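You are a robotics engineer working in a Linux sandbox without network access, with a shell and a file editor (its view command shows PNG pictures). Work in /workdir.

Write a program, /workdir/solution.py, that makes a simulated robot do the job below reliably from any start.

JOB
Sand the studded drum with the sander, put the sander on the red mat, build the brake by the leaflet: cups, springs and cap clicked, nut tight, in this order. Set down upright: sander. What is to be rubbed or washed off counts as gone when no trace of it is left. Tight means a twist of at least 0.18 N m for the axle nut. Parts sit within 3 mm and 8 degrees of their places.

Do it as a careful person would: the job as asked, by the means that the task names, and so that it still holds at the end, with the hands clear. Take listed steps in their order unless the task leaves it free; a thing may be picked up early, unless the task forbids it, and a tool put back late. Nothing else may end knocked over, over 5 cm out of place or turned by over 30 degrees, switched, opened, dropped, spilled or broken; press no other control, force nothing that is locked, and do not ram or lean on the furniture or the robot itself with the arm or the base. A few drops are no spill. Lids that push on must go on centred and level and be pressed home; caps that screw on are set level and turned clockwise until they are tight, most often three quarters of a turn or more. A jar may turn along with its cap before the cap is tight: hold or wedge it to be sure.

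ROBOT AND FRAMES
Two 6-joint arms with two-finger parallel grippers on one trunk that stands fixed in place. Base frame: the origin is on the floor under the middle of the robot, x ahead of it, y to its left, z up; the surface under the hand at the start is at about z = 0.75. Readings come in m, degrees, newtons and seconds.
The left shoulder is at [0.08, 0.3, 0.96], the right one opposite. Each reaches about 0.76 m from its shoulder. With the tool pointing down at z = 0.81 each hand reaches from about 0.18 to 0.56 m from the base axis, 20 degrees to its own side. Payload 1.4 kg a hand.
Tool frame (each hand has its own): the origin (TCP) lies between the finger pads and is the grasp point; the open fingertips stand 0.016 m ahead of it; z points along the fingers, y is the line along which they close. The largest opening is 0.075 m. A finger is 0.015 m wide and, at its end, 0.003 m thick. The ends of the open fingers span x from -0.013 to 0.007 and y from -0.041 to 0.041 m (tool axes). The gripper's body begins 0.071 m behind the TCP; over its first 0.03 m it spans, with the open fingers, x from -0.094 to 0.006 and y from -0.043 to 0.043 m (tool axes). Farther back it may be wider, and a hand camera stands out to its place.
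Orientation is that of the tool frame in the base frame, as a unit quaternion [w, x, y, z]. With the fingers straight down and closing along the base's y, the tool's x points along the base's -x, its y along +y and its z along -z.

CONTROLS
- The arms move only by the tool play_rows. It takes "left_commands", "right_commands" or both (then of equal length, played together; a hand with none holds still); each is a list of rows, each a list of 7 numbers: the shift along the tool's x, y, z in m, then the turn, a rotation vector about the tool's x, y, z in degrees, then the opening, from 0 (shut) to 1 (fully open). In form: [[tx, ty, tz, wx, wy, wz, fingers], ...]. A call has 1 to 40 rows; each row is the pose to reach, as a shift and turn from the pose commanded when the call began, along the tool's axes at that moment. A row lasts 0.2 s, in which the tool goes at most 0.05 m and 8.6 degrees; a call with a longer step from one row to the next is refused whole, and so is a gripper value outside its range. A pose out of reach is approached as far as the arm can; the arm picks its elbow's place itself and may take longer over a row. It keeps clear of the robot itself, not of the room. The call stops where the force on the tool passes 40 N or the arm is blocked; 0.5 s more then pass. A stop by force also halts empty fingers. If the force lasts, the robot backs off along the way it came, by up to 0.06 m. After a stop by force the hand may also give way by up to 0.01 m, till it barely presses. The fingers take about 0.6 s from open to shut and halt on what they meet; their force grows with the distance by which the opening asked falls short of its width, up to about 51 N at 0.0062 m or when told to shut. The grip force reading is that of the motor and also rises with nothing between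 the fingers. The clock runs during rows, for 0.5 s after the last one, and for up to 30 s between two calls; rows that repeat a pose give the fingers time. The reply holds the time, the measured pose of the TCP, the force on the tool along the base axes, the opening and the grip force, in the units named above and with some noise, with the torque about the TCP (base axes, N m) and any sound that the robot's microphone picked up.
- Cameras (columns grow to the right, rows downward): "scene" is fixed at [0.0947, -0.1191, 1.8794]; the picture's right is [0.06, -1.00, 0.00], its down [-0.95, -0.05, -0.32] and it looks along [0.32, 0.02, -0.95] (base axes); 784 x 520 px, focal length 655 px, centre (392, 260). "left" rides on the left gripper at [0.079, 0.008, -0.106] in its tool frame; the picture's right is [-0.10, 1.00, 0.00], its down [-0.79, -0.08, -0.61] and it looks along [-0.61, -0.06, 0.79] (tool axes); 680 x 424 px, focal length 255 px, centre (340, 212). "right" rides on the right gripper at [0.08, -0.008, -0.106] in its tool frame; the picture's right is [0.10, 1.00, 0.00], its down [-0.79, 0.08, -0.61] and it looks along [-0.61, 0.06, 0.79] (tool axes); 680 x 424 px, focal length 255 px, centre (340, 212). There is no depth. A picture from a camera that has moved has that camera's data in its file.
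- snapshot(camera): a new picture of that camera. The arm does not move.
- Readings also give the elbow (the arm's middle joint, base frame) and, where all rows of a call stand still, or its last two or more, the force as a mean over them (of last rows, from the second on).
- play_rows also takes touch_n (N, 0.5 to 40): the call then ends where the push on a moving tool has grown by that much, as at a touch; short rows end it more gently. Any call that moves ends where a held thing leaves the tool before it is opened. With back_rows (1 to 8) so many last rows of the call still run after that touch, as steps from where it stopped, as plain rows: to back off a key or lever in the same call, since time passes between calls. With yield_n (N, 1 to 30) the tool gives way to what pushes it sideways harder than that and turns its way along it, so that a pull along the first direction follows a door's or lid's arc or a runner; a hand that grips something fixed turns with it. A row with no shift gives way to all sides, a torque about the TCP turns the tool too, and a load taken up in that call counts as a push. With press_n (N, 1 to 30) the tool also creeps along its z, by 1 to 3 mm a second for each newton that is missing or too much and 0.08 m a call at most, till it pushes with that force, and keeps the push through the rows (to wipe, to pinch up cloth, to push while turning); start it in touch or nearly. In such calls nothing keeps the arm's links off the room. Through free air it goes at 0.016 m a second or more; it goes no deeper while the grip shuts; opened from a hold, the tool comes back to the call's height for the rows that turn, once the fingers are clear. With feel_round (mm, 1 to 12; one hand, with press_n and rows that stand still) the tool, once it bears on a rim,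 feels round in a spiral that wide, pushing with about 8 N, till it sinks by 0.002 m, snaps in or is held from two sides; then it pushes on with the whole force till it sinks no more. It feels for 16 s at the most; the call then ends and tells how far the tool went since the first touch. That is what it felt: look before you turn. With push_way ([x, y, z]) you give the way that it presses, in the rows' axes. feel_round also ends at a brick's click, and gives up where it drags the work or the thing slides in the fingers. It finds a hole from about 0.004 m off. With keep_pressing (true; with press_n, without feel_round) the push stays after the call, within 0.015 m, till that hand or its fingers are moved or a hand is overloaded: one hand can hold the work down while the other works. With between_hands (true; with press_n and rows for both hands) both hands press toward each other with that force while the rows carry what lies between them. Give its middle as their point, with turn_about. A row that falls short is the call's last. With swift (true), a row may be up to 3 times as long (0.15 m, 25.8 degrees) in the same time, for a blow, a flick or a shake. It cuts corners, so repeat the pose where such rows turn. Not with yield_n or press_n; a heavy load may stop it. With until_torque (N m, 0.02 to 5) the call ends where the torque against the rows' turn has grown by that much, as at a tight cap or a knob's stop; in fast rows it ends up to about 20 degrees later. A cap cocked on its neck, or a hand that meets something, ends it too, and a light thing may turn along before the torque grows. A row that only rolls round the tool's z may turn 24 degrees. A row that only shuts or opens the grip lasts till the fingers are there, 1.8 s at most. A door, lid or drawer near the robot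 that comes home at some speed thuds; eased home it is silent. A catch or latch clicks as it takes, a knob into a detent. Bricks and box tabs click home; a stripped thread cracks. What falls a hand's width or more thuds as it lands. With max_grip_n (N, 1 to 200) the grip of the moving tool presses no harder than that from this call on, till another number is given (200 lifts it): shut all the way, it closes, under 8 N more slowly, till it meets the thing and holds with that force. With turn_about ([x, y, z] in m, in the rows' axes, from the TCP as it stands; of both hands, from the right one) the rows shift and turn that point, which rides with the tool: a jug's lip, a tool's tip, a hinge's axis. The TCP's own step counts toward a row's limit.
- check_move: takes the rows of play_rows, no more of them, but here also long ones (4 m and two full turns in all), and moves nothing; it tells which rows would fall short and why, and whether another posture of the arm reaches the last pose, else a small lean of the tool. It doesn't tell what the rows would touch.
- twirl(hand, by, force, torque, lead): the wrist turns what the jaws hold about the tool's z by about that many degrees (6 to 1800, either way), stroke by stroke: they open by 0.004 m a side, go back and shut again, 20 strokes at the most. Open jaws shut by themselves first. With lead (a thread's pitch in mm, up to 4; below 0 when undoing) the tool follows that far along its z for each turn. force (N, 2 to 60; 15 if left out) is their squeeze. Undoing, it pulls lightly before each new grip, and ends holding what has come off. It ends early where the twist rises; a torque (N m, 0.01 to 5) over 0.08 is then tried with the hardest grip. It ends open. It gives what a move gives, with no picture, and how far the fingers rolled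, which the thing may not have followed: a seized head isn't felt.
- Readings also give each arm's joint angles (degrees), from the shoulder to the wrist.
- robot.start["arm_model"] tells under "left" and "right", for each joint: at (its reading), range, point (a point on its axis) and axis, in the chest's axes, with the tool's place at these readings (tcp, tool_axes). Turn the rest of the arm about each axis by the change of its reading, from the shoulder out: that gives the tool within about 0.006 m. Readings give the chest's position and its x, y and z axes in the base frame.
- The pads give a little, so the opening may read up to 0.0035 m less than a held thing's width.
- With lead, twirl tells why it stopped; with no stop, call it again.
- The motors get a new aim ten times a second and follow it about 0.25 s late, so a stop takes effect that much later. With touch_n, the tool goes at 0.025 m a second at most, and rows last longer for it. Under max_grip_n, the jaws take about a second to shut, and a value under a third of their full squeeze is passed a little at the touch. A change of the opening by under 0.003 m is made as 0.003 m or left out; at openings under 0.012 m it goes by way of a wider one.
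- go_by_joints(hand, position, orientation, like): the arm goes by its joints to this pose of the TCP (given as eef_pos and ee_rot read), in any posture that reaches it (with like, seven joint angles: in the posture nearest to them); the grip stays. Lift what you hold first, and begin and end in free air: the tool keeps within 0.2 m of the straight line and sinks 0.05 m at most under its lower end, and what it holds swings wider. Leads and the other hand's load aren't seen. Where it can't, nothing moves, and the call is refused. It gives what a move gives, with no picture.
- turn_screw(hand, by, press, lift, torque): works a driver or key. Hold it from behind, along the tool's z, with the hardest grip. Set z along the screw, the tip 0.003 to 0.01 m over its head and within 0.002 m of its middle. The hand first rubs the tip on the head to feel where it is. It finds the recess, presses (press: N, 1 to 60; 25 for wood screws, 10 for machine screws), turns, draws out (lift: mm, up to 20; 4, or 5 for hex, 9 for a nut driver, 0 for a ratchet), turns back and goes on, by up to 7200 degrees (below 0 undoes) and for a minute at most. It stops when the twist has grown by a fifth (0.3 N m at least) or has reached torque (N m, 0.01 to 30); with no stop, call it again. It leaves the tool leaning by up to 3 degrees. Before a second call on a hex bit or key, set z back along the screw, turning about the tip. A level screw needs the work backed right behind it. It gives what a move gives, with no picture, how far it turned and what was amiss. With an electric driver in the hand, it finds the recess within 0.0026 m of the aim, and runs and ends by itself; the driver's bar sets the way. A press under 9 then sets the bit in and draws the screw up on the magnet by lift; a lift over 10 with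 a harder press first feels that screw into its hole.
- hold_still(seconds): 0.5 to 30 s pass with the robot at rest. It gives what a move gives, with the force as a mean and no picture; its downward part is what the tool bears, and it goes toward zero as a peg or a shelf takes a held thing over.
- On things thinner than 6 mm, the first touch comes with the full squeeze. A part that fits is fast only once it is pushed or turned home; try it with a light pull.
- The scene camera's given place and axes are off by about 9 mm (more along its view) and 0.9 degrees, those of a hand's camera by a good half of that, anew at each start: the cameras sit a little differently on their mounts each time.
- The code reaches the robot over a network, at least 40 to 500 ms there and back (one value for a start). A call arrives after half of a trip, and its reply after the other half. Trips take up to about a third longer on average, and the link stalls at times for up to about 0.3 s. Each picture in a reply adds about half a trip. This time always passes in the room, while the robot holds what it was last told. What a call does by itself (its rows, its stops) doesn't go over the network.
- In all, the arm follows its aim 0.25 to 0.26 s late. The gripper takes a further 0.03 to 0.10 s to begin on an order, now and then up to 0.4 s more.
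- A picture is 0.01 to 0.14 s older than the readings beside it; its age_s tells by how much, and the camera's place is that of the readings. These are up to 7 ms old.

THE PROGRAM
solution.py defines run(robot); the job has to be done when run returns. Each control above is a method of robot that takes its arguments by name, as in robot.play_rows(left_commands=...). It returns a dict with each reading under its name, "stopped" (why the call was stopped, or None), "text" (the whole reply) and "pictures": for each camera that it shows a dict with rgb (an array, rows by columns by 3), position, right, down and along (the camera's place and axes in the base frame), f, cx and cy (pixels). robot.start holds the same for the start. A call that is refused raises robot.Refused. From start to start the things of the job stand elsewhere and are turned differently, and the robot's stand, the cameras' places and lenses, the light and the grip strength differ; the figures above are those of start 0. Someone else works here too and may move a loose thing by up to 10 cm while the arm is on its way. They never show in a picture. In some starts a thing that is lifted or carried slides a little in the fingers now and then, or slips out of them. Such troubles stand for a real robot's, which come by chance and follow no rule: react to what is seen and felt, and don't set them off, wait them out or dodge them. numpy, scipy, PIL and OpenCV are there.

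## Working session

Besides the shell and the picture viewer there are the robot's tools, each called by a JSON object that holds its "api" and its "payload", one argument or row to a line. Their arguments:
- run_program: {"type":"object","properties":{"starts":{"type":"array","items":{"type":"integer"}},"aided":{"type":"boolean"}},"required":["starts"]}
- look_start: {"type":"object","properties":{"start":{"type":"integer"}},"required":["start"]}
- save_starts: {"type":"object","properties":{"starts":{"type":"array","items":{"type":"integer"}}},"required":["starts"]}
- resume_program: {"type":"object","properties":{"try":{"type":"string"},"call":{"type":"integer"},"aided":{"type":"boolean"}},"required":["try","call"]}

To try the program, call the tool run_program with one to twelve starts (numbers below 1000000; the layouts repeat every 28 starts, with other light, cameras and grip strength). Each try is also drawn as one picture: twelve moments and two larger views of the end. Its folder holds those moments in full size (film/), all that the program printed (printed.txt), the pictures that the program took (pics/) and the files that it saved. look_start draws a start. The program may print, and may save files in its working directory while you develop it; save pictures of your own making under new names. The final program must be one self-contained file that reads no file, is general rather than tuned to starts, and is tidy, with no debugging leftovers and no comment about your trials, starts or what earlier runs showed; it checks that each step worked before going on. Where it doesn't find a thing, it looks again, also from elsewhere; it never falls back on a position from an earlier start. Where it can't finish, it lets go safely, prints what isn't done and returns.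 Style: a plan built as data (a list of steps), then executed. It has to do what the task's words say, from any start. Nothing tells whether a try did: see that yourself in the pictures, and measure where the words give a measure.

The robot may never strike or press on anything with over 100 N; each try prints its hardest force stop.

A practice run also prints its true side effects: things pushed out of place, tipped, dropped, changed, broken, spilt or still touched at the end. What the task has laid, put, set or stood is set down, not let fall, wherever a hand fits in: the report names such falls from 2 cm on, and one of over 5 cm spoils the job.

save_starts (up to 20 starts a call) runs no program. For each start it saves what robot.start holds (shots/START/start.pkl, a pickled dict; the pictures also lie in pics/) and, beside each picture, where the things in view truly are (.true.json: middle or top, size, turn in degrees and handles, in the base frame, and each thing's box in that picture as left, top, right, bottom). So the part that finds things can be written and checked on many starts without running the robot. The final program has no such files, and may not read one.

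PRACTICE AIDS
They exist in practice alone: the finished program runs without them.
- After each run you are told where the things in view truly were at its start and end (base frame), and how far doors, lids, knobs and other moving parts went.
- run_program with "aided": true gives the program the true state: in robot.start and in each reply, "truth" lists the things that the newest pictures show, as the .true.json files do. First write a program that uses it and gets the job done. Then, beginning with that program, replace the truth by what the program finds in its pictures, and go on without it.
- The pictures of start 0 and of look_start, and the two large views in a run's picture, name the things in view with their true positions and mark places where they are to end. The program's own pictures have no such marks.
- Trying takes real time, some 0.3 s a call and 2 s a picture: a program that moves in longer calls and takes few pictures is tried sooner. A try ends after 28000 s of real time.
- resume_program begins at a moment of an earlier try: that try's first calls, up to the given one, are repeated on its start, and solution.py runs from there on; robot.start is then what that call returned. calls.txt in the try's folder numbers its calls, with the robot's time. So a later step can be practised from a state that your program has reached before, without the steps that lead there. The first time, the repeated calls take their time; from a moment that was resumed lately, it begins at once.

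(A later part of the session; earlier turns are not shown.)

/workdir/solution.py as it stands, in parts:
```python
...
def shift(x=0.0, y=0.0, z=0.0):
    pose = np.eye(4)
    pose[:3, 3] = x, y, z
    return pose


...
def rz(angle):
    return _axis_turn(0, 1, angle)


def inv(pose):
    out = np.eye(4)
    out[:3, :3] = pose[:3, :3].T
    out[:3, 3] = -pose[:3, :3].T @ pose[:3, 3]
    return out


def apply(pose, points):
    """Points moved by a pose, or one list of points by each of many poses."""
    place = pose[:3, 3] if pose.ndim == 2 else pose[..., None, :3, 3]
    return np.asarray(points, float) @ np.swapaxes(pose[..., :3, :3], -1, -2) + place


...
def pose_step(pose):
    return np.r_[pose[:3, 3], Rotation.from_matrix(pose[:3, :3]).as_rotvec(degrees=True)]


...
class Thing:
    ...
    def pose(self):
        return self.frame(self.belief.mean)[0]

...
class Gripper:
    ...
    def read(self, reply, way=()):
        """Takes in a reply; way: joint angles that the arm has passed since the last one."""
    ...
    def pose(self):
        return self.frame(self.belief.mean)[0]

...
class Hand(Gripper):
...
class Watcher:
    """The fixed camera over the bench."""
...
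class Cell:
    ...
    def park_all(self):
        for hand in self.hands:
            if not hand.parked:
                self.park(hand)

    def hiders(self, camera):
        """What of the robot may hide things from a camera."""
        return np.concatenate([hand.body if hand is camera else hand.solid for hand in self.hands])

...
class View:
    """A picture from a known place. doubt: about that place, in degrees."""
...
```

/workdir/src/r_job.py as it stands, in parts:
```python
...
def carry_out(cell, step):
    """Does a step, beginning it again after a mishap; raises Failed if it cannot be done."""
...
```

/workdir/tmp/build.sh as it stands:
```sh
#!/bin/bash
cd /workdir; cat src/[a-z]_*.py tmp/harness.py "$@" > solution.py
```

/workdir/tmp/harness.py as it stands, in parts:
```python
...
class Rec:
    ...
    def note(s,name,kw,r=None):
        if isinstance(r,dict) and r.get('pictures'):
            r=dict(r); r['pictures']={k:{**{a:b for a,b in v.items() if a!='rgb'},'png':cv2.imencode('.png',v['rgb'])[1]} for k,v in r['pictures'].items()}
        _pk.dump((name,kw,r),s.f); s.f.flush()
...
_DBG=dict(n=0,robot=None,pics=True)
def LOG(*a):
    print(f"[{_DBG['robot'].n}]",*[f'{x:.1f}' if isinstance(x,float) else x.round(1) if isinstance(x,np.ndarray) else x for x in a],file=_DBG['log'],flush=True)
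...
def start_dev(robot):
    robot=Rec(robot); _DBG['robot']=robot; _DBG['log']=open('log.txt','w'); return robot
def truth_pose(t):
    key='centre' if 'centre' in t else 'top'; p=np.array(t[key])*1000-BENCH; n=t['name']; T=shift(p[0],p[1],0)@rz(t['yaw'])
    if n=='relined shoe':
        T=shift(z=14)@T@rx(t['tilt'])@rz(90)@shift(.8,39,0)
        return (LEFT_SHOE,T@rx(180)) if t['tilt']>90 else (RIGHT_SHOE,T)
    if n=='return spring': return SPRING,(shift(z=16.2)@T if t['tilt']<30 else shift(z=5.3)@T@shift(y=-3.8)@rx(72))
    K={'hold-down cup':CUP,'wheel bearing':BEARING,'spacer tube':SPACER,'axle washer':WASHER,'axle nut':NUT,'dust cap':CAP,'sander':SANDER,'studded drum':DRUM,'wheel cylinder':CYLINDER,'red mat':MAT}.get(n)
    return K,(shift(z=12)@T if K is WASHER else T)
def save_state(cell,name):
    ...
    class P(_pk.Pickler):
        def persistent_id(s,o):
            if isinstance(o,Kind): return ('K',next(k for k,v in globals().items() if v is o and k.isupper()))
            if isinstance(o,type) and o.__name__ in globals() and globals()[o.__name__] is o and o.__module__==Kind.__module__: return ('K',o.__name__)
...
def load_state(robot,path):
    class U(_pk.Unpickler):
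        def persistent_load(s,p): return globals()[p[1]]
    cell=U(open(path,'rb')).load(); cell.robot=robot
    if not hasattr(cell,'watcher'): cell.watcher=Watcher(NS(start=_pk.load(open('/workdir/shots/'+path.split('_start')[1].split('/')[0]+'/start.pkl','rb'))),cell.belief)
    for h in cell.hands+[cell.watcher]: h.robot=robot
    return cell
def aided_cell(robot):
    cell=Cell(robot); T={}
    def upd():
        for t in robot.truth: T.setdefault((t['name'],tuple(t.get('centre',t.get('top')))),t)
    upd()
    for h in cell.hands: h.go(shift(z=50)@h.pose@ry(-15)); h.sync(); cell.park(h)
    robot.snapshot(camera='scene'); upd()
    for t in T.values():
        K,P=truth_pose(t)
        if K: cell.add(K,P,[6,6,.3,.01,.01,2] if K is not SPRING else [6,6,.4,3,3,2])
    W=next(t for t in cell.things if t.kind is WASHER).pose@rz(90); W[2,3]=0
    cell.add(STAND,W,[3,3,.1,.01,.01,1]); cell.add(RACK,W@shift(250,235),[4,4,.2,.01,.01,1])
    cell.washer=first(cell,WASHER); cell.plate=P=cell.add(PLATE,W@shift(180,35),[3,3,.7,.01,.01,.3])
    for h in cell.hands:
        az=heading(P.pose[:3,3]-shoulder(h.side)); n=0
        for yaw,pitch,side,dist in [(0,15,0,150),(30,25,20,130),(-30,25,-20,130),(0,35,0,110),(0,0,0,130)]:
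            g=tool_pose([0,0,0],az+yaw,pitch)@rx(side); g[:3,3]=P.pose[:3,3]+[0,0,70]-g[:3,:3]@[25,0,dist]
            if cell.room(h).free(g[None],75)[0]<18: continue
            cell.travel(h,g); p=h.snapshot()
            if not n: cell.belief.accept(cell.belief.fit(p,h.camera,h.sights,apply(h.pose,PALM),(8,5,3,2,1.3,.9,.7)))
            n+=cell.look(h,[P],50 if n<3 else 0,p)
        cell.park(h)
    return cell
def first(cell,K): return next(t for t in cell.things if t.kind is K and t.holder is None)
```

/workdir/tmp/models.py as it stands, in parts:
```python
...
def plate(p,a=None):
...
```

```bash
cd /workdir; tmp/e <<'E'
sub('tmp/harness.py',"""            if isinstance(o,Kind): return""","""            if isinstance(o,Seat): return ('S',next(k for k,s in enumerate(PLAN) if s.seat is o))
            if isinstance(o,Grasp):
                for k,v in globals().items():
                    if isinstance(v,Kind) and k.isupper():
                        for i,g in enumerate(v.grasps):
                            if g is o: return ('G',k,i)
            if isinstance(o,Kind): return""")
sub('tmp/harness.py',"def persistent_load(s,p): return globals()[p[1]]","def persistent_load(s,p): return PLAN[p[1]].seat if p[0]=='S' else globals()[p[1]].grasps[p[2]] if p[0]=='G' else globals()[p[1]]")
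cut('tmp/harness.py','def aided_cell','def first(','')
E
cat > tmp/run17.py <<'E'
def check_found(cell,T):
    o=[]
    for th in cell.things:
        c=[(np.linalg.norm(apply(th.pose,K.middle)-apply(q,K.middle)),min(np.linalg.norm(pose_step(inv(th.pose@u)@q)[3:]) for u in K.turns)) for K,q in map(truth_pose,T) if K is th.kind]
        if c: d,a=min(c); o.append(f'{d:.0f}' if d<12 and a<15 else f'{th.kind.name}!{d:.0f}/{a:.0f}')
    W=truth_pose(next(t for t in T if t['name']=='axle washer'))[1]@rz(90)@shift(180,35,-12)
    LOG('CHECK',pose_step(inv(W)@cell.plate.pose)[[0,1,5]],*o)
def run(robot):
    import glob
    robot=start_dev(robot); T=list(robot.truth or []); V0=View.__init__
    def wrapped(f):
        def g(s): p=f(s); T.extend(robot.truth or []); return p
        return g
    Hand.snapshot=wrapped(Hand.snapshot); Watcher.snapshot=wrapped(Watcher.snapshot)
    def vi(s,p,eye,hiders,doubt=.5): V0(s,p,eye,hiders,doubt); robot.note('view',dict(eye=eye,hiders=hiders.astype(np.float32),doubt=doubt))
    View.__init__=vi
    if RESUME:
        _DBG['n']=RESUME[1]; cell=load_state(robot,glob.glob(f'/workdir/runs/{RESUME[0]}*/state_{RESUME[1]}.pkl')[0])
    else: cell=Cell(robot); cell.step=0
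    try:
        for k in range(cell.step,UPTO+1):
            LOG('STEP',k,PLAN[k].words,'t',cell.hands[0].reply['clock'] if hasattr(cell.hands[0],'reply') else 0,'cpu',_time.process_time())
            carry_out(cell,PLAN[k]); cell.step=k+1; save_state(cell,f'before {k+1}')
            if k==0 and T: check_found(cell,T)
        cell.park_all(); LOG('END ok')
    except Failed as e: LOG('END failed',k,e)
    except Exception: LOG('END crash',_tb.format_exc()[-900:])
E
cat > tmp/b <<'E'
#!/bin/bash
# tmp/b upto [run n]
cd /workdir; if [ -n "$2" ]; then R="('$2',$3)"; else R=None; fi; echo "UPTO=$1; RESUME=$R" > tmp/par.py; tmp/build.sh tmp/run17.py tmp/par.py; python -c "import ast;ast.parse(open('solution.py').read())"
E
chmod +x tmp/b; tmp/b 17; cat tmp/dry?.txt
```

```text
(no output)
```

```bash
cd /workdir; sleep 120; cat tmp/dry?.txt; ps aux | grep dry2 | head -3; cat src/p_find.py
```

```text
0 1:0 2:0 3:4' 4:0 5:0 6:4' 7:3 8:5'/pr5 9:7' 10:0 11:-0 12:ca6/ca6/ca5 13:1 14:1 15:-0 16:sp1/sp1 17:0 60s
1 1:0 2:0 3:4' 4:0 5:0 6:5/pr1 7:2 8:5'/pr5 9:FAIL(no way to bring the spring insert fetch route) 10:-0 11:0 12:ca4/ca4/ca4 13:1 14:1 15:-0 16:sp0/sp0 17:-0 59s
3 1:2' 2:0 3:6' 4:0 5:0 6:3/pr0 7:2 8:6'/pr4 9:7' 10:1 11:FAIL(no free way for the left hand insert run enter) 12:ca4/ca4 13:1 14:1 15:0 16:sp0/sp0 17:0 54s
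agent    10225  0.0  0.0   4320  2664 ?        S    08:59   0:00 grep dry2


# ---------------------------------------------------------------------------------------------
# Finding: a kind's paint is sought all over the bench, and the best places are tried by its edges.
# ---------------------------------------------------------------------------------------------

CELL_SIZE, PROBES = 3.0, 80


@functools.cache
def probes(kind, lie):
    """Points on a lying thing, and points just round it."""
    points = apply(lying(kind, lie), kind.points)
    low, high = points[:, :2].min(0) - 12, points[:, :2].max(0) + 12
    plan = np.mgrid[low[0]:high[0]:1.5, low[1]:high[1]:1.5].reshape(2, -1).T
    distances, nearest = cKDTree(points[:, :2]).query(plan)
    around = np.c_[plan, points[nearest, 2]][(distances > 6) & (distances < 8)]
    return [group[np.linspace(0, len(group) - 1, PROBES).astype(int)] for group in (points, around)]


def lying(kind, lie):
    """A thing's pose with its middle over the origin; lie 0 is on the bench, 1 on a fixture."""
    return shift(*-apply(kind.lies[lie], kind.middle)[:2]) @ kind.lies[lie]


class View:
    """A picture from a known place. doubt: about that place, in degrees."""

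    def __init__(self, picture, eye, hiders, doubt=0.5):
        self.picture, self.eye, self.hiders, self.doubt = picture, eye, hiders, doubt

    def uncovered(self, faces):
        """Which pixels are clear of some triangles."""
        faces, covered = apply(inv(self.eye), faces), np.zeros(self.picture.rgb.shape[:2], np.uint8)
        for corners in self.picture.project(faces[(faces[..., 2] > 5).all(1)]).clip(-9000, 9000).astype(np.int32):
            cv2.fillConvexPoly(covered, corners, 1)
        return cv2.dilate(covered, np.ones((5, 5), np.uint8)) == 0


class Search:
    """Looks for things within a box on the bench, given in some frame, in some views."""

    def __init__(self, frame, area, views, known=()):
        self.grid, self.size = frame @ shift(*area[0]), ((area[2] - area[0]) / CELL_SIZE).astype(int)
        self.views, self.faces = [], [NO_FACES]
        for view in views:
            view.open = view.uncovered(view.hiders)
            view.weights = self.weights(view).astype(np.float32)
            weights = view.weights * self.chart(view, view.open, 0)
            if weights.sum() > 300:
                colours = np.log(view.picture.smooth + 8)
                view.colours = colours - np.median(self.chart(view, colours, 0)[weights > 0.2 * weights.max()], 0)
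                self.views.append(view)
        self.fixtures = np.zeros(self.size, np.uint8)
        for thing in known:
            if thing.kind in FIXTURES:
                plan = apply(inv(self.grid) @ thing.pose, thing.kind.points)[:, 1::-1] / CELL_SIZE
                cv2.fillConvexPoly(self.fixtures, cv2.convexHull(plan.astype(np.int32)), 1)
            else:
                self.note(thing.kind, thing.pose)

    def note(self, kind, pose):
        self.faces.append(apply(pose, kind.shape.faces))
        for view in self.views:
            view.open &= view.uncovered(self.faces[-1])

    def spots(self, view, height):
        """Maps (row, column, 1) of the grid at a height to the camera's frame."""
        return (inv(view.eye) @ self.grid @ shift(z=height))[:3, [0, 1, 3]] * [CELL_SIZE, CELL_SIZE, 1]

    def chart(self, view, image, height):
        lens = np.r_[np.c_[view.picture.focal * np.eye(2), view.picture.centre], [UP]]
        return cv2.warpPerspective(image.astype(np.float32), (lens @ self.spots(view, height))[:, [1, 0, 2]],
                                   tuple(self.size[::-1]), flags=cv2.INTER_LINEAR | cv2.WARP_INVERSE_MAP)

    def weights(self, view):
        """How sharply a view shows each place: pixels to the mm, up to 1."""
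        depth = np.tensordot(self.spots(view, 0)[2], [*np.indices(self.size), np.ones(self.size)], 1)
        return np.where(depth > 50, view.picture.focal * np.sqrt(view.eye[2, 3] / depth.clip(50) ** 3), 0).clip(0, 1)

    def candidates(self, kind, count):
        """The poses at which the paint best fills the thing and stays out of what is round it."""
        reach = np.linalg.norm(kind.points[:, :2] - kind.middle[:2], axis=1).max()
        margin = int((reach + 16) / CELL_SIZE) + 2
        mixes = np.float32([PAINTS[paint] for paint in kind.paint.split()])
        likenesses = [np.dstack([np.maximum.reduce([view.colours @ mix for mix in mixes]).clip(0, 1) * view.open, view.open])
                      for view in self.views]

        @functools.cache
        def layer(level):
            sums = sum(self.chart(view, likeness, 6 * level) * view.weights[..., None]
                       for view, likeness in zip(self.views, likenesses))
            patches = cv2.morphologyEx(sums[..., 0] / (sums[..., 1] + 0.15), cv2.MORPH_TOPHAT, np.ones((2 * margin - 7,) * 2))
            return np.pad(patches, margin)

        tries = [(lie, yaw) for lie in range(len(kind.lies)) for yaw in yaws_to_try(kind, kind.lies[lie])]
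        scores = np.zeros((len(tries), *self.size), np.float32)
        for score, (lie, yaw) in zip(scores, tries):
            for sign, group in zip((1, -1), probes(kind, lie)):
                for i, j, level in np.round(apply(rz(yaw), group) / [CELL_SIZE, CELL_SIZE, 6] + [margin, margin, 0]).astype(int):
                    score += sign / PROBES * layer(level)[i:i + self.size[0], j:j + self.size[1]]
            score *= self.fixtures == lie
        found = []
        for _ in range(count):
            k, i, j = np.unravel_index(scores.argmax(), scores.shape)
            lie, yaw = tries[k]
            found.append((float(scores[k, i, j]), self.grid @ shift(i * CELL_SIZE, j * CELL_SIZE) @ rz(yaw) @ lying(kind, lie)))
            alike = [abs(wrap(angle - yaw)) < 35 for _, angle in tries]
            near = int(reach / CELL_SIZE / 2) + 3
            scores[alike, max(i - near, 0):i + near + 1, max(j - near, 0):j + near + 1] = -1
        return found

    def clearest(self, kind, pose, count):
        points = apply(pose, kind.points[::len(kind.points) // 60])
        merits = []
        for view in self.views:
            seen = apply(inv(view.eye), points)
            shown = view.picture.shows(seen) & (view.picture.sample(view.picture.project(seen)[None], np.uint8(view.open))[0] > 0)
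            merits.append(shown.mean() ** 2 * view.picture.focal / np.linalg.norm(seen.mean(0)))
        return [self.views[k] for k in np.argsort(merits)[::-1][:count] if merits[k] > 0.2 * max(merits)]

    def tried(self, kind, pose):
        """A pose made exact by the edges in the clearest views, and the share of the edges that were met."""
        belief, met, count = Belief(), 0.0, 10
        thing = Thing(belief, kind, pose, [10, 10, 0.3, 0.05, 0.05, 8])
        for view in self.clearest(kind, pose, 3):
            belief.reset(view, [2, 2, 2] + [view.doubt] * 3)
            camera = functools.partial(belief.stepped, key=view, pose=view.eye, pivot=view.eye)
            fit = belief.fit(view.picture, camera, [thing.sight], np.concatenate([view.hiders, *self.faces]),
                             round(view.doubt * view.picture.focal / 40))
            belief.accept(fit)
            met, count = met + fit.scores[0] * fit.counts[0] * np.exp(-fit.surprise ** 2 / 100), count + fit.counts[0]
        return met / count, thing.pose

    def find(self, kinds, count=4):
        """The best find of one of some kinds, as its merit, kind and pose."""
        finds = [(paint, kind, pose) for kind in kinds for paint, pose in self.candidates(kind, count)]
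        best = max(paint for paint, _, _ in finds)
        tries = [(paint, kind, *self.tried(kind, pose)) for paint, kind, pose in finds if paint > 0.6 * best or paint == best]
        paint, kind, edges, pose = max(tries, key=lambda found: found[0] + 2 * found[2])
        self.last = sorted([(round(t[0], 2), round(float(t[2]), 2)) for t in tries], key=lambda t: -t[0] - 2 * t[1])[:3]
        return paint + 2 * edges, kind, pose


def yaws_to_try(kind, lie):
    if len(kind.turns) > 6 or kind is PLATE:
        return [0]
    if kind is LEAFLET:
        return np.arange(-66, 67, 6)   # it faces the robot
    return np.arange(0, 360 / (len(kind.turns) if lean(lie) < 1 else 1), 15)
```

{"api": "run_program", "payload": {
  "starts": [24,0,23,5],
  "aided": true
}}

```text
start 24: the program ran to its end; ended at 701 s after 317 calls; force stops 0; side effects: br emery was dropped, not set down; sander was let fall 16 cm into its place; picture: runs/059_start24/film.png
truly, at the start (base frame, m): sander middle [0.343, -0.138, 0.768], turned -103.0 degrees; studded drum middle [0.55, -0.166, 0.798], turned 51.0 degrees; red mat top [0.36, -0.27, 0.755], turned -90.0 degrees; wheel cylinder middle [0.366, 0.378, 0.763], turned 72.0 degrees; relined shoe middle [0.484, 0.415, 0.764], turned 77.0 degrees; wheel bearing middle [0.345, 0.108, 0.756], turned -36.0 degrees; relined shoe middle [0.422, 0.275, 0.764], turned -97.0 degrees; wheel bearing middle [0.406, 0.184, 0.756], turned 49.0 degrees; spacer tube middle [0.425, 0.061, 0.772], turned -174.0 degrees; axle washer middle [0.365, 0.035, 0.763], turned -90.0 degrees; hold-down cup middle [0.533, 0.488, 0.756], turned -8.0 degrees; hold-down cup middle [0.375, 0.44, 0.756], turned -128.0 degrees; return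 spring middle [0.653, 0.217, 0.754], turned -140.0 degrees; return spring middle [0.625, 0.376, 0.754], turned -17.0 degrees; axle nut middle [0.384, -0.025, 0.756], turned -144.0 degrees; dust cap middle [0.639, 0.47, 0.765], turned 4.0 degrees
truly, at the end (base frame, m): sander middle [0.515, -0.353, 0.768], turned 47.0 degrees; studded drum middle [0.55, -0.166, 0.798], turned 51.0 degrees; red mat top [0.36, -0.27, 0.755], turned -90.0 degrees; wheel cylinder middle [0.366, 0.378, 0.763], turned 72.0 degrees; relined shoe middle [0.484, 0.415, 0.764], turned 77.0 degrees; wheel bearing middle [0.345, 0.108, 0.756], turned -36.0 degrees; relined shoe middle [0.422, 0.275, 0.764], turned -97.0 degrees; wheel bearing middle [0.406, 0.184, 0.756], turned 49.0 degrees; spacer tube middle [0.425, 0.061, 0.772], turned -174.0 degrees; axle washer middle [0.365, 0.035, 0.763], turned -90.0 degrees; hold-down cup middle [0.533, 0.488, 0.756], turned -8.0 degrees; hold-down cup middle [0.375, 0.44, 0.756], turned -128.0 degrees; return spring middle [0.653, 0.217, 0.754], turned -140.0 degrees; return spring middle [0.625, 0.376, 0.754], turned -17.0 degrees; axle nut middle [0.384, -0.025, 0.756], turned -144.0 degrees; dust cap middle [0.639, 0.47, 0.765], turned 4.0 degrees
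sand the drum: the drum is not where it should be
sand the drum: the drum is not where it should be
sand the drum: the drum is not where it should be
sand the drum: the drum is not where it should be
sand the drum: the drum is nowhere to be seen

start 0: the program ran to its end; ended at 2229 s after 1313 calls; force stops 1, the hardest at 40 N; side effects: none; picture: runs/059_start0/film.png
truly, at the start (base frame, m): sander middle [0.367, -0.126, 0.768], turned -90.0 degrees; studded drum middle [0.523, -0.371, 0.798], turned 101.0 degrees; red mat top [0.36, -0.32, 0.755], turned -90.0 degrees; wheel cylinder middle [0.629, 0.152, 0.763], turned 180.0 degrees; relined shoe middle [0.464, 0.366, 0.764], turned 89.0 degrees; wheel bearing middle [0.477, 0.453, 0.756], turned 87.0 degrees; relined shoe middle [0.465, 0.161, 0.764], turned -76.0 degrees; wheel bearing middle [0.388, -0.208, 0.756], turned 142.0 degrees; spacer tube middle [0.457, 0.276, 0.772], turned 149.0 degrees; axle washer middle [0.365, -0.015, 0.763], turned -90.0 degrees; hold-down cup middle [0.32, 0.405, 0.756], turned -104.0 degrees; hold-down cup middle [0.343, 0.332, 0.756], turned -99.0 degrees; return spring middle [0.555, 0.267, 0.754], turned -125.0 degrees; return spring middle [0.724, 0.267, 0.754], turned -31.0 degrees; axle nut middle [0.465, -0.121, 0.756], turned -44.0 degrees; dust cap middle [0.601, 0.418, 0.765], turned -26.0 degrees
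truly, at the end (base frame, m): sander middle [0.357, -0.321, 0.773], turned -90.0 degrees; studded drum middle [0.545, 0.02, 0.841], turned 122.0 degrees; red mat top [0.36, -0.32, 0.755], turned -90.0 degrees; dust cap middle [0.545, 0.02, 0.898], turned -70.0 degrees; cork-lined disc middle [0.455, -0.58, 0.819], turned 0.0 degrees; cork-lined disc middle [0.455, -0.55, 0.819], turned 0.0 degrees; cork-lined disc middle [0.455, -0.61, 0.819], turned 0.0 degrees; cork-lined disc middle [0.455, -0.64, 0.819], turned 0.0 degrees; cork-lined disc middle [0.455, -0.67, 0.819], turned 0.0 degrees; steel disc middle [0.455, -0.7, 0.818], turned 90.0 degrees; steel disc middle [0.455, -0.73, 0.818], turned 90.0 degrees; steel disc middle [0.455, -0.76, 0.818], turned 90.0 degrees; steel disc middle [0.455, -0.79, 0.818], turned -90.0 degrees
slide the spacer down the spindle: no free way for the left hand

start 23: the program ran to its end; ended at 2277 s after 613 calls; force stops 2, the hardest at 40 N; side effects: br emery tipped; br emery was dropped, not set down; sander was let fall 16 cm into its place; picture: runs/059_start23/film.png
truly, at the start (base frame, m): sander middle [0.285, -0.061, 0.768], turned 177.0 degrees; studded drum middle [0.497, -0.168, 0.798], turned 108.0 degrees; red mat top [0.31, -0.22, 0.755], turned -90.0 degrees; wheel cylinder middle [0.317, 0.33, 0.763], turned -131.0 degrees; relined shoe middle [0.436, 0.477, 0.764], turned 117.0 degrees; wheel bearing middle [0.335, 0.256, 0.756], turned -63.0 degrees; relined shoe middle [0.42, 0.369, 0.764], turned -90.0 degrees; wheel bearing middle [0.317, 0.184, 0.756], turned -81.0 degrees; spacer tube middle [0.436, -0.005, 0.772], turned 58.0 degrees; axle washer middle [0.315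, 0.085, 0.763], turned -90.0 degrees; hold-down cup middle [0.338, 0.47, 0.756], turned -80.0 degrees; hold-down cup middle [0.258, 0.281, 0.756], turned 168.0 degrees; return spring middle [0.513, 0.272, 0.754], turned -142.0 degrees; return spring middle [0.613, 0.195, 0.754], turned -82.0 degrees; axle nut middle [0.316, 0.012, 0.756], turned 39.0 degrees; dust cap middle [0.629, 0.41, 0.765], turned 38.0 degrees
truly, at the end (base frame, m): sander middle [0.332, -0.342, 0.766], turned -115.0 degrees; studded drum middle [0.44, -0.21, 0.798], turned 94.0 degrees; wheel cylinder middle [0.317, 0.33, 0.763], turned -131.0 degrees; relined shoe middle [0.436, 0.477, 0.764], turned 117.0 degrees; wheel bearing middle [0.335, 0.256, 0.756], turned -63.0 degrees; relined shoe middle [0.42, 0.369, 0.764], turned -90.0 degrees; wheel bearing middle [0.317, 0.184, 0.756], turned -81.0 degrees; spacer tube middle [0.436, -0.005, 0.772], turned 58.0 degrees; axle washer middle [0.315, 0.085, 0.763], turned -90.0 degrees; hold-down cup middle [0.338, 0.47, 0.756], turned -80.0 degrees; hold-down cup middle [0.258, 0.281, 0.756], turned 168.0 degrees; return spring middle [0.513, 0.272, 0.754], turned -142.0 degrees; return spring middle [0.613, 0.195, 0.754], turned -82.0 degrees; axle nut middle [0.316, 0.012, 0.756], turned 39.0 degrees; dust cap middle [0.629, 0.41, 0.765], turned 38.0 degrees; brake leaflet middle [0.76, 0.018, 0.883], turned -96.0 degrees
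sand the drum: the drum is not where it should be
sand the drum: the drum is not where it should be
sand the drum: the drum is not where it should be
sand the drum: some rust is left on the drum
sand the drum: the sander is not where it should be

start 5: the program ran to its end; ended at 354 s after 162 calls; force stops 0; side effects: br emery tipped; br emery was dropped, not set down; sander was let fall 17 cm into its place; picture: runs/059_start5/film.png
truly, at the start (base frame, m): sander middle [0.331, -0.212, 0.768], turned -19.0 degrees; studded drum middle [0.573, -0.327, 0.798], turned -104.0 degrees; red mat top [0.36, -0.32, 0.755], turned -90.0 degrees; wheel cylinder middle [0.497, 0.185, 0.763], turned 38.0 degrees; relined shoe middle [0.434, 0.408, 0.764], turned 83.0 degrees; wheel bearing middle [0.406, 0.076, 0.756], turned 166.0 degrees; relined shoe middle [0.468, 0.292, 0.764], turned -115.0 degrees; wheel bearing middle [0.404, 0.175, 0.756], turned -71.0 degrees; spacer tube middle [0.308, 0.246, 0.772], turned 95.0 degrees; axle washer middle [0.365, -0.015, 0.763], turned -90.0 degrees; hold-down cup middle [0.368, 0.334, 0.756], turned -149.0 degrees; return spring middle [0.585, 0.22, 0.762], turned -90.0 degrees; return spring middle [0.648, 0.183, 0.754], turned 56.0 degrees; axle nut middle [0.391, -0.14, 0.756], turned -106.0 degrees; dust cap middle [0.711, 0.34, 0.765], turned 123.0 degrees; cork-lined disc middle [0.455, -0.55, 0.819], turned 0.0 degrees
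truly, at the end (base frame, m): sander middle [0.337, -0.469, 0.766], turned 5.0 degrees; studded drum middle [0.573, -0.327, 0.798], turned -104.0 degrees; red mat top [0.36, -0.32, 0.755], turned -90.0 degrees; wheel cylinder middle [0.497, 0.185, 0.763], turned 38.0 degrees; relined shoe middle [0.434, 0.408, 0.764], turned 83.0 degrees; wheel bearing middle [0.406, 0.076, 0.756], turned 166.0 degrees; relined shoe middle [0.468, 0.292, 0.764], turned -115.0 degrees; wheel bearing middle [0.404, 0.175, 0.756], turned -71.0 degrees; spacer tube middle [0.308, 0.246, 0.772], turned 95.0 degrees; axle washer middle [0.365, -0.015, 0.763], turned -90.0 degrees; hold-down cup middle [0.297, 0.437, 0.756], turned -68.0 degrees; hold-down cup middle [0.368, 0.334, 0.756], turned -149.0 degrees; return spring middle [0.585, 0.22, 0.762], turned -90.0 degrees; return spring middle [0.648, 0.183, 0.754], turned 56.0 degrees; axle nut middle [0.391, -0.14, 0.756], turned -106.0 degrees; dust cap middle [0.711, 0.34, 0.765], turned 123.0 degrees
sand the drum: the drum is not where it should be
sand the drum: the drum is not where it should be
sand the drum: the drum is not where it should be
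sand the drum: the drum is not where it should be
sand the drum: the drum is not where it should be
```

```bash
cd /workdir; cat tmp/dry?.txt | cut -c1-260; grep -E "STEP|FAILED|END|CHECK" runs/059_start0/log.txt | cut -c1-200
```

```text
0 1:0 2:0 3:4' 4:0 5:0 6:4' 7:3 8:5'/pr5 9:7' 10:0 11:-0 12:ca6/ca6/ca5 13:1 14:1 15:-0 16:sp1/sp1 17:0 60s
2 1:2' 2:1 3:FAIL(no way to bring the wheel cylinder insert fetch route) 4:0 5:-0 6:4/pr0 7:3 8:9'/pr3 9:8'/pr2 10:2 11:-0 12:ca3/ca3/ca3 13:2 14:1 15:2 16:sp0/sp0 17:-0 84s
4 1:0 2:-0 3:5' 4:1 5:0 6:4/pr2 7:4/pr1 8:10'/pr5 9:7' 10:0 11:-0 12:ca5/ca5/ca4 13:1 14:1 15:0 16:sp1/sp1 17:FAIL(no way to bring the cap insert fetch route) 56s
6 1:0 2:1 3:2 4:0 5:0 6:3/pr1 7:2 8:5'/pr4 9:FAIL(no way to bring the spring insert fetch route) 10:0 11:FAIL(no free way for the left hand insert run enter) 12:ca4/ca4/ca3 13:1 14:1 15:0 16:sp0/sp0 17:-0 86s
8 1:1 2:1 3:6' 4:0 5:0 6:3' 7:2 8:7'/pr4 9:6' 10:0 11:-0 12:ca6/ca6/ca3 13:1 14:1 15:-0 16:sp0/sp0 17:0 89s
10 1:0 2:1 3:1 4:2' 5:0 6:3/pr1 7:3 8:6'/pr4 9:6' 10:0 11:-0 12:ca4/ca4/ca3 13:2 14:1 15:-0 16:sp0/sp0 17:FAIL(no way to bring the cap insert fetch route) 70s
12 1:1 2:1 3:3' 4:0 5:0 6:4' 7:2 8:6'/pr4 9:FAIL(min() iterable argument is empty insert) 10:0 11:-0 12:ca4/ca4/ca4 13:1 14:1 15:-0 16:sp0/sp0 17:-0 42s
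14 1:1 2:-0 3:4' 4:2' 5:0 6:5/pr1 7:2 8:10'/pr5 9:FAIL(no way to bring the spring insert fetch route) 10:0 11:-0 12:ca4/ca4/ca4 13:1 14:1 15:-0 16:sp0/sp0 17:-0 46s
16 1:1 2:0 3:FAIL(no way to bring the wheel cylinder insert fetch route) 4:0 5:0 6:4/pr1 7:3 8:9'/pr5 9:6' 10:-0 11:-0 12:ca4/ca4/ca4 13:1 14:1 15:1 16:sp0/sp0 17:0 45s
18 1:1 2:1 3:3' 4:0 5:0 6:4/pr0 7:2 8:FAIL(no way to bring the spring insert fetch route) 9:FAIL(no way to bring the spring insert fetch route) 10:0 11:-0 12:ca4/ca4/ca3 13:1 14:1 15:0 16:sp0/sp0 17:-0 40s
Traceback (most recent call last):
  File "/workdir/tmp/dry2.py", line 52, in <module>
    for s in eval(sys.argv[1]): dry(s,eval(sys.argv[2]) if len(sys.argv)>2 else range(18))
                                ~~~^^^^^^^^^^^^^^^^^^^^^^^^^^^^^^^^^^^^^^^^^^^^^^^^^^^^^^^
  File "/workdir/tmp/dry2.py", line 45, in dry
    if k==2: cell.the(SANDER).put(cell.the(MAT).pose@shift(z=5),[1]*6)
                                  ~~~~~~~~^^^^^
  File "/workdir/src/j_cell.py", line 46, in the
    return next(thing for thing in self.things if thing.kind is kind)
StopIteration
1 1:0 2:0 3:4' 4:0 5:0 6:5/pr1 7:2 8:5'/pr5 9:FAIL(no way to bring the spring insert fetch route) 10:-0 11:0 12:ca4/ca4/ca4 13:1 14:1 15:-0 16:sp0/sp0 17:-0 59s
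3 1:2' 2:0 3:6' 4:0 5:0 6:3/pr0 7:2 8:6'/pr4 9:7' 10:1 11:FAIL(no free way for the left hand insert run enter) 12:ca4/ca4 13:1 14:1 15:0 16:sp0/sp0 17:0 54s
5 1:1 2:0 3:4' 4:1 5:0 6:4' 7:4 8:7'/pr5 9:10' 10:0 11:-0 12:ca5/ca5/ca5 13:1 14:1 15:-0 16:sp1/sp1 17:-0 68s
7 1:0 2:0 3:4' 4:1 5:0 6:4/pr1 7:2 8:11'/pr5 9:FAIL(no way to bring the spring insert fetch route) 10:3 11:-0 12:ca6/ca6/ca4 13:1 14:1 15:-0 16:sp0/sp0 17:0 75s
9 1:1 2:1 3:6' 4:0 5:0 6:2 7:2 8:5'/pr4 9:6' 10:0 11:0 12:ca4/ca4/ca3 13:2 14:1 15:-0 16:sp0/sp0 17:0 74s
11 1:1 2:-0 3:1 4:0 5:0 6:3' 7:3 8:9'/pr4 9:6' 10:0 11:-0 12:ca5/ca5/ca4 13:2 14:1 15:-0 16:sp0/sp0 17:0 76s
13 1:2' 2:1 3:2 4:1 5:0 6:4' 7:2 8:8'/pr3 9:6' 10:0 11:-0 12:ca3/ca3 13:1 14:1 15:-0 16:sp0/sp0 17:0 53s
15 1:1' 2:1 3:1 4:1 5:0 6:4/pr1 7:2 8:7'/pr4 9:9' 10:-0 11:-0 12:ca4/ca4/ca3 13:1 14:1 15:FAIL(min() iterable argument is empty insert) 16:FAIL( the) 17:-0 45s
17 1:0 2:0 3:3' 4:0 5:0 6:3 7:4 8:6'/pr5 9:7' 10:0 11:-0 12:ca6/ca6/ca4 13:1 14:1 15:-0 16:sp1/sp1 17:0 57s
19 1:-0 2:0 3:4' 4:1 5:0 6:5/pr1 7:3 8:11'/pr5 9:6' 10:-0 11:1 12:ca5/ca5/ca4 13:1 14:1 15:0 16:sp0/sp0 17:0 52s
21 1:1 2:-0 3:FAIL(no way to bring the wheel cylinder insert fetch route) 4:0 5:0 6:5/pr1 7:2 8:10'/pr5 9:FAIL(no way to bring the spring insert fetch route) 10:-0 11:-0 12:ca4/ca4/ca4 13:2 14:1 15:0 16:sp0/sp0 17:0 42s
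23 1:0 2:1 3:3 4:0 5:-0 6:3 7:2 8:7'/pr4 9:7' 10:-0 11:-0 12:ca4/ca4/ca3 13:1 14:1 15:-0 16:sp0/sp0 17:0 50s
25 1:0 2:-0 3:4' 4:1 5:0 6:4/pr1 7:2 8:FAIL(no way to bring the spring insert fetch route) 9:FAIL(no way to bring the spring insert fetch route) 10:0 11:0 12:ca4/ca4/ca4 13:1 14:1 15:-0 16:sp0/sp0 17:0 32s
27 1:1 2:-0 3:5' 4:0 5:0 6:4/pr2 7:4/pr1 8:6'/pr5 9:FAIL(no way to bring the spring insert fetch route) 10:0 11:FAIL(no free way for the right hand insert run enter) 12:ca5/ca5/ca4 13:1 14:1 15:0 16:sp1/sp1 17:0 38s
[0] STEP 0 find the things t 0 cpu 0.7
[63] CHECK [2.6 5.9 0.9] 10 9 4 6 5 8 6 8 5 3 7 9 5 5 5 8
[63] STEP 1 sand the drum t 155.4 cpu 28.4
[142] STEP 2 put the sander on the red mat t 155.4 cpu 36.9
[155] STEP 3 set the wheel cylinder in its pocket t 155.4 cpu 37.6
[263] STEP 4 lay the right shoe on its pins t 620.8 cpu 42.9
[295] STEP 5 lay the left shoe on its pins t 629.1 cpu 45.3
[326] STEP 6 click the right cup on t 723.5 cpu 47.1
[365] STEP 7 click the left cup on t 731.4 cpu 50.6
[474] STEP 8 click the far spring in t 931.7 cpu 59.7
[531] STEP 9 click the near spring in t 1027.8 cpu 70.1
[601] STEP 10 slide the inner bearing down the spindle t 1110.1 cpu 92.2
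[642] STEP 11 slide the spacer down the spindle t 1227.5 cpu 94.5
[655] FAILED slide the spacer down the spindle no free way for the left hand fit:2567 insert:2552 run:1687 enter:1656 approach:1643 travel:1310 move:1316
[693] STEP 12 lower the drum over the shoes t 1293.1 cpu 97.6
[974] STEP 13 press the outer bearing into the hub t 1631.3 cpu 118.2
[1022] STEP 14 lay the washer on t 1710.4 cpu 121.2
[1045] STEP 15 set the nut on the spindle t 1744.7 cpu 125.0
[1081] STEP 16 tighten the nut t 1752.5 cpu 127.2
[1288] STEP 17 click the cap on t 2180.8 cpu 132.2
[1313] END ok
```

View /workdir/runs/059_start0/film.png

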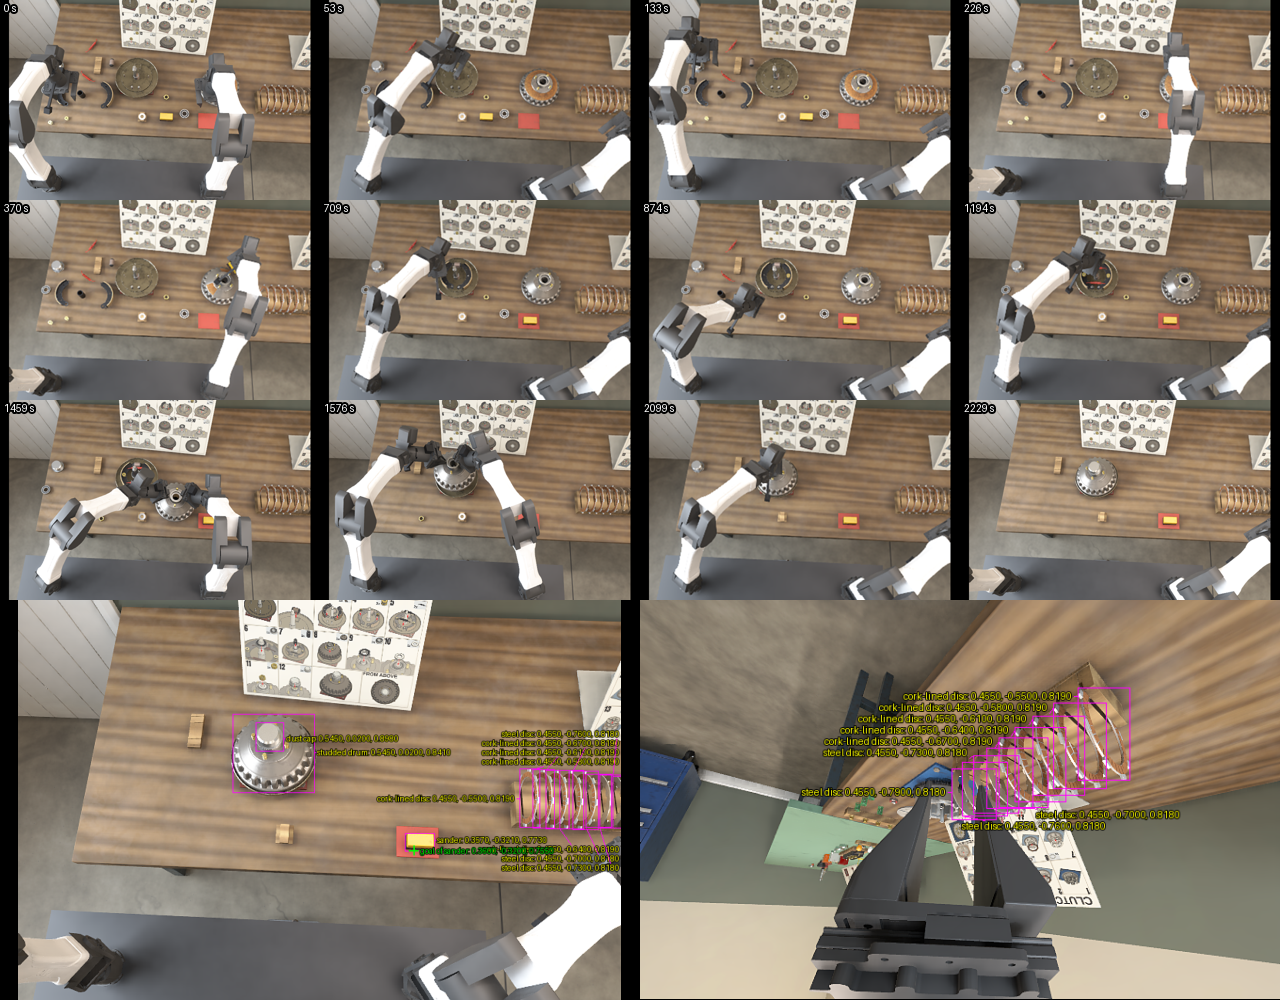

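```bash
cd /workdir; for s in 24 5 23; do echo == $s; grep -v '   T ' runs/059_start$s/log.txt | awk '/STEP 1/{f=1} f' | sed 's/  */ /g' | cut -c1-150 | head -$([ $s = 23 ] && echo 34 || echo 20); done; echo == 0;  grep -v '   T ' runs/059_start0/log.txt | awk '/STEP 1 /{f=1} /STEP 2/{f=0} f' | grep -E "tint|rub " | cut -c1-150
```

```text
== 24
[93] STEP 1 sand the drum t 214.1 cpu 36.0
[93] route sander 0.4 1 r3@[ 339 -138 0]:0.4 r3@[ 547 -167 100]:-0.0
[95] look r sander:0.72/158 f0.76 s2.1 
[97] look r sander:0.71/158 f0.82 s2.2 
[101] took sander right off [ 2.2 -1.8 -0.8 0.2 0.4 -0.2] opening 57.0 [0.9 0.6 0.4]
[103] look r sander:0.73/157 f0.78 s1.5 
[103] route sander -0.0 1 r0@[ 344 -136 33]:0.0 r0@[ 547 -167 100]:-0.0
[105] look r drum:0.63/346 f0.72 s2.1 
[105] tint [nan, 0.41999998688697815, 0.5099999904632568, 0.6700000166893005, 0.7300000190734863, 0.7300000190734863, 0.6100000143051147, nan] [0, 12,
[107] look r drum:0.68/350 f0.81 s2.4 
[107] tint [0.5099999904632568, 0.4300000071525574, 0.5799999833106995, 0.7099999785423279, 0.800000011920929, 0.8100000023841858, nan, 0.509999990463
[109] look r drum:0.58/269 f0.81 s2.2 
[109] tint [0.5, 0.4399999976158142, 0.5600000023841858, 0.7099999785423279, 0.8100000023841858, 0.8199999928474426, nan, nan] [36, 36, 23, 36, 36, 3,
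[111] look r drum:0.66/370 f0.81 s2.3 
[111] tint [0.4399999976158142, 0.38999998569488525, 0.5, 0.6700000166893005, 0.7400000095367432, 0.75, 0.6700000166893005, nan] [25, 36, 30, 7, 36, 3
[113] look r drum:0.63/287 f0.75 s1.1 
[113] tint [nan, 0.4000000059604645, 0.49000000953674316, 0.6700000166893005, 0.7300000190734863, 0.7200000286102295, nan, nan] [0, 8, 36, 34, 20, 36,
[115] look r drum:0.60/296 f0.80 s1.9 
[115] tint [nan, 0.3700000047683716, 0.47999998927116394, 0.6700000166893005, 0.7400000095367432, 0.7799999713897705, 0.6299999952316284, nan] [0, 7, 
[115] FAILED sand the drum the drum is not where it should be sand_drum:2503 rustiness:1852
== 5
[67] STEP 1 sand the drum t 144.3 cpu 29.6
[67] route sander 0.6 1 r3@[ 333 -218 -1]:0.6 r3@[ 574 -331 100]:-0.0
[69] look r sander:0.72/158 f0.79 s1.1 
[71] look r sander:0.73/157 f0.79 s1.3 
[76] took sander right off [-0.5 -1.2 -0.6 0.1 -0.1 0. ] opening 57.1 [-0.8 -0.1 -0.1]
[78] look r sander:0.75/157 f0.73 s1.2 
[78] route sander -0.0 1 r0@[ 334 -214 36]:0.0 r0@[ 574 -331 100]:-0.0
[80] look r drum:0.65/370 f0.80 s2.0 
[80] tint [nan, nan, 0.550000011920929, 0.5799999833106995, 0.5600000023841858, nan, 0.7300000190734863, 0.6100000143051147] [0, 0, 12, 36, 26, 0, 35,
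[82] look r drum:0.69/357 f0.75 s2.1 
[82] tint [nan, 0.5899999737739563, 0.5600000023841858, 0.5899999737739563, 0.6000000238418579, 0.7799999713897705, 0.800000011920929, nan] [0, 36, 27
[84] look r drum:0.67/322 f0.77 s1.7 
[84] tint [nan, 0.5600000023841858, 0.550000011920929, 0.5699999928474426, 0.5899999737739563, 0.7599999904632568, 0.7799999713897705, nan] [0, 36, 32
[86] look r drum:0.64/345 f0.79 s1.4 
[86] tint [nan, nan, 0.5400000214576721, 0.5600000023841858, 0.550000011920929, nan, 0.7099999785423279, nan] [0, 0, 16, 36, 25, 0, 35, 0]
[88] look r drum:0.64/328 f0.82 s1.3 
[88] tint [nan, nan, 0.5299999713897705, 0.550000011920929, 0.5699999928474426, 0.699999988079071, 0.6700000166893005, nan] [0, 0, 36, 35, 1, 23, 31, 
[90] look r drum:0.63/325 f0.71 s1.5 
[90] tint [nan, nan, 0.5, 0.5299999713897705, 0.550000011920929, 0.699999988079071, 0.7400000095367432, 0.6200000047683716] [0, 0, 3, 36, 32, 11, 36, 
[90] FAILED sand the drum the drum is not where it should be sand_drum:2503 rustiness:1852
== 23
[67] STEP 1 sand the drum t 163.5 cpu 30.4
[67] route sander 0.3 1 r3@[276 -60 0]:0.3 r3@[ 489 -169 100]:-0.0
[69] look r sander:0.68/158 f0.54 s1.2 
[71] look r sander:0.64/158 f0.65 s2.1 
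[75] took sander right off [-0.6 0.5 0.5 -0. -0.2 -0.2] opening 57.1 [ 0.2 -0.5 0. ]
[77] look r sander:0.67/158 f0.59 s1.3 
[77] route sander -0.0 1 r0@[279 -59 36]:0.0 r0@[ 489 -169 100]:-0.0
[79] look r drum:0.65/379 f0.80 s1.0 
[79] tint [nan, 0.5600000023841858, 0.5899999737739563, 0.5600000023841858, 0.6800000071525574, 0.7799999713897705, 0.7099999785423279, nan] [0, 36, 3
[81] look r drum:0.64/394 f0.72 s2.6 
[81] tint [nan, nan, 0.6000000238418579, 0.5600000023841858, 0.6800000071525574, 0.7599999904632568, 0.6899999976158142, nan] [0, 0, 35, 36, 36, 36, 3
[83] look r drum:0.66/394 f0.77 s2.0 
[83] tint [nan, 0.5799999833106995, 0.6200000047683716, 0.5699999928474426, 0.6899999976158142, 0.800000011920929, nan, nan] [0, 36, 36, 36, 36, 36, 0
[85] look r drum:0.62/391 f0.76 s2.3 
[85] tint [nan, nan, 0.5899999737739563, 0.5799999833106995, 0.7099999785423279, 0.8100000023841858, 0.7599999904632568, 0.6800000071525574] [0, 0, 36
[87] look r drum:0.63/390 f0.78 s2.2 
[87] tint [0.5299999713897705, 0.6000000238418579, 0.6100000143051147, 0.5699999928474426, 0.6899999976158142, 0.75, nan, nan] [36, 36, 36, 36, 36, 36
[87] rub 22.5 35.5 24 0 -15
[89] look r drum:0.60/190 sander:0.70/158 f0.80 s3.0 
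[92] rubbed None T[497, -168, 48]/108/0
[92] rub 67.5 11.4 24 20 -30
[94] look r drum:0.59/165 sander:0.67/158 f0.70 s1.9 
[97] rubbed None T[507, -179, 48]/104/0
[97] rub 112.5 1.9 42 20 -45
[99] look r drum:0.55/353 sander:0.73/158 f0.54 s9.3 BAD
[99] look r sander:0.73/158 drum:0.28/343 f0.54 s6.9 BAD
[101] look r drum:0.62/305 f0.79 s8.3 BAD
[101] FAILED sand the drum the drum is not where it should be sand_drum:2508 rub:1811
[105] look r plate:0.62/713 f0.82 s2.1 
[105] T
[107] look s plate:0.71/801 f0.71 s0.1 
[107] T
[107] seek 0 drum 1.59 [ 11.5 -300.6 0. ] [(0.3, 0.65), (0.27, 0.14), (0.19, 0.11)]
[109] look r plate:0.61/231 f0.75 s1.3 
== 0
[76] tint [0.5400000214576721, 0.5799999833106995, 0.6000000238418579, 0.5600000023841858, 0.6800000071525574, 0.7599999904632568, 0.6800000071525574,
[78] tint [nan, 0.49000000953674316, 0.6000000238418579, 0.550000011920929, 0.6600000262260437, 0.7300000190734863, 0.6600000262260437, nan] [0, 1, 36
[80] tint [0.5199999809265137, 0.5899999737739563, 0.6200000047683716, 0.5600000023841858, 0.699999988079071, 0.8100000023841858, nan, nan] [34, 36, 3
[82] tint [nan, 0.5199999809265137, 0.5899999737739563, 0.5699999928474426, 0.6800000071525574, 0.7799999713897705, 0.7400000095367432, 0.670000016689
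[82] rub 22.5 31.6 30 10 -15
[87] rub 67.5 0.7 24 20 -45
[92] rub 112.5 1.2 36 0 -75
[96] rub 157.5 19.9 48 0 0
[101] rub 202.5 11.5 36 10 75
[106] rub 247.5 26.7 12 10 90
[111] rub 292.5 37.5 30 10 45
[116] rub 337.5 37.9 30 0 0
[123] tint [nan, -0.09000000357627869, 0.5899999737739563, -0.009999999776482582, 0.05000000074505806, 0.10000000149011612, 0.12999999523162842, nan] 
[125] tint [0.019999999552965164, -0.05000000074505806, 0.6100000143051147, 0.0, 0.09000000357627869, 0.12999999523162842, nan, nan] [34, 36, 36, 36, 
[127] tint [nan, -0.05999999865889549, 0.5899999737739563, -0.0, 0.07000000029802322, 0.10999999940395355, 0.17000000178813934, nan] [0, 36, 36, 36, 3
[129] tint [nan, -0.05999999865889549, 0.5899999737739563, -0.03999999910593033, 0.07000000029802322, 0.10999999940395355, 0.10999999940395355, 0.1400
[129] rub 112.5 5.0 60 20 -15
[136] tint [nan, -0.09000000357627869, -0.15000000596046448, -0.009999999776482582, 0.05999999865889549, 0.10000000149011612, 0.12999999523162842, nan
[138] tint [0.019999999552965164, -0.05000000074505806, -0.12999999523162842, 0.0, 0.09000000357627869, 0.14000000059604645, nan, nan] [34, 36, 36, 36
[140] tint [-0.019999999552965164, -0.07000000029802322, -0.14000000059604645, -0.009999999776482582, 0.07000000029802322, 0.10999999940395355, 0.1700
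[142] tint [nan, -0.05000000074505806, -0.10000000149011612, -0.03999999910593033, 0.07000000029802322, 0.10999999940395355, 0.10999999940395355, 0.12
```

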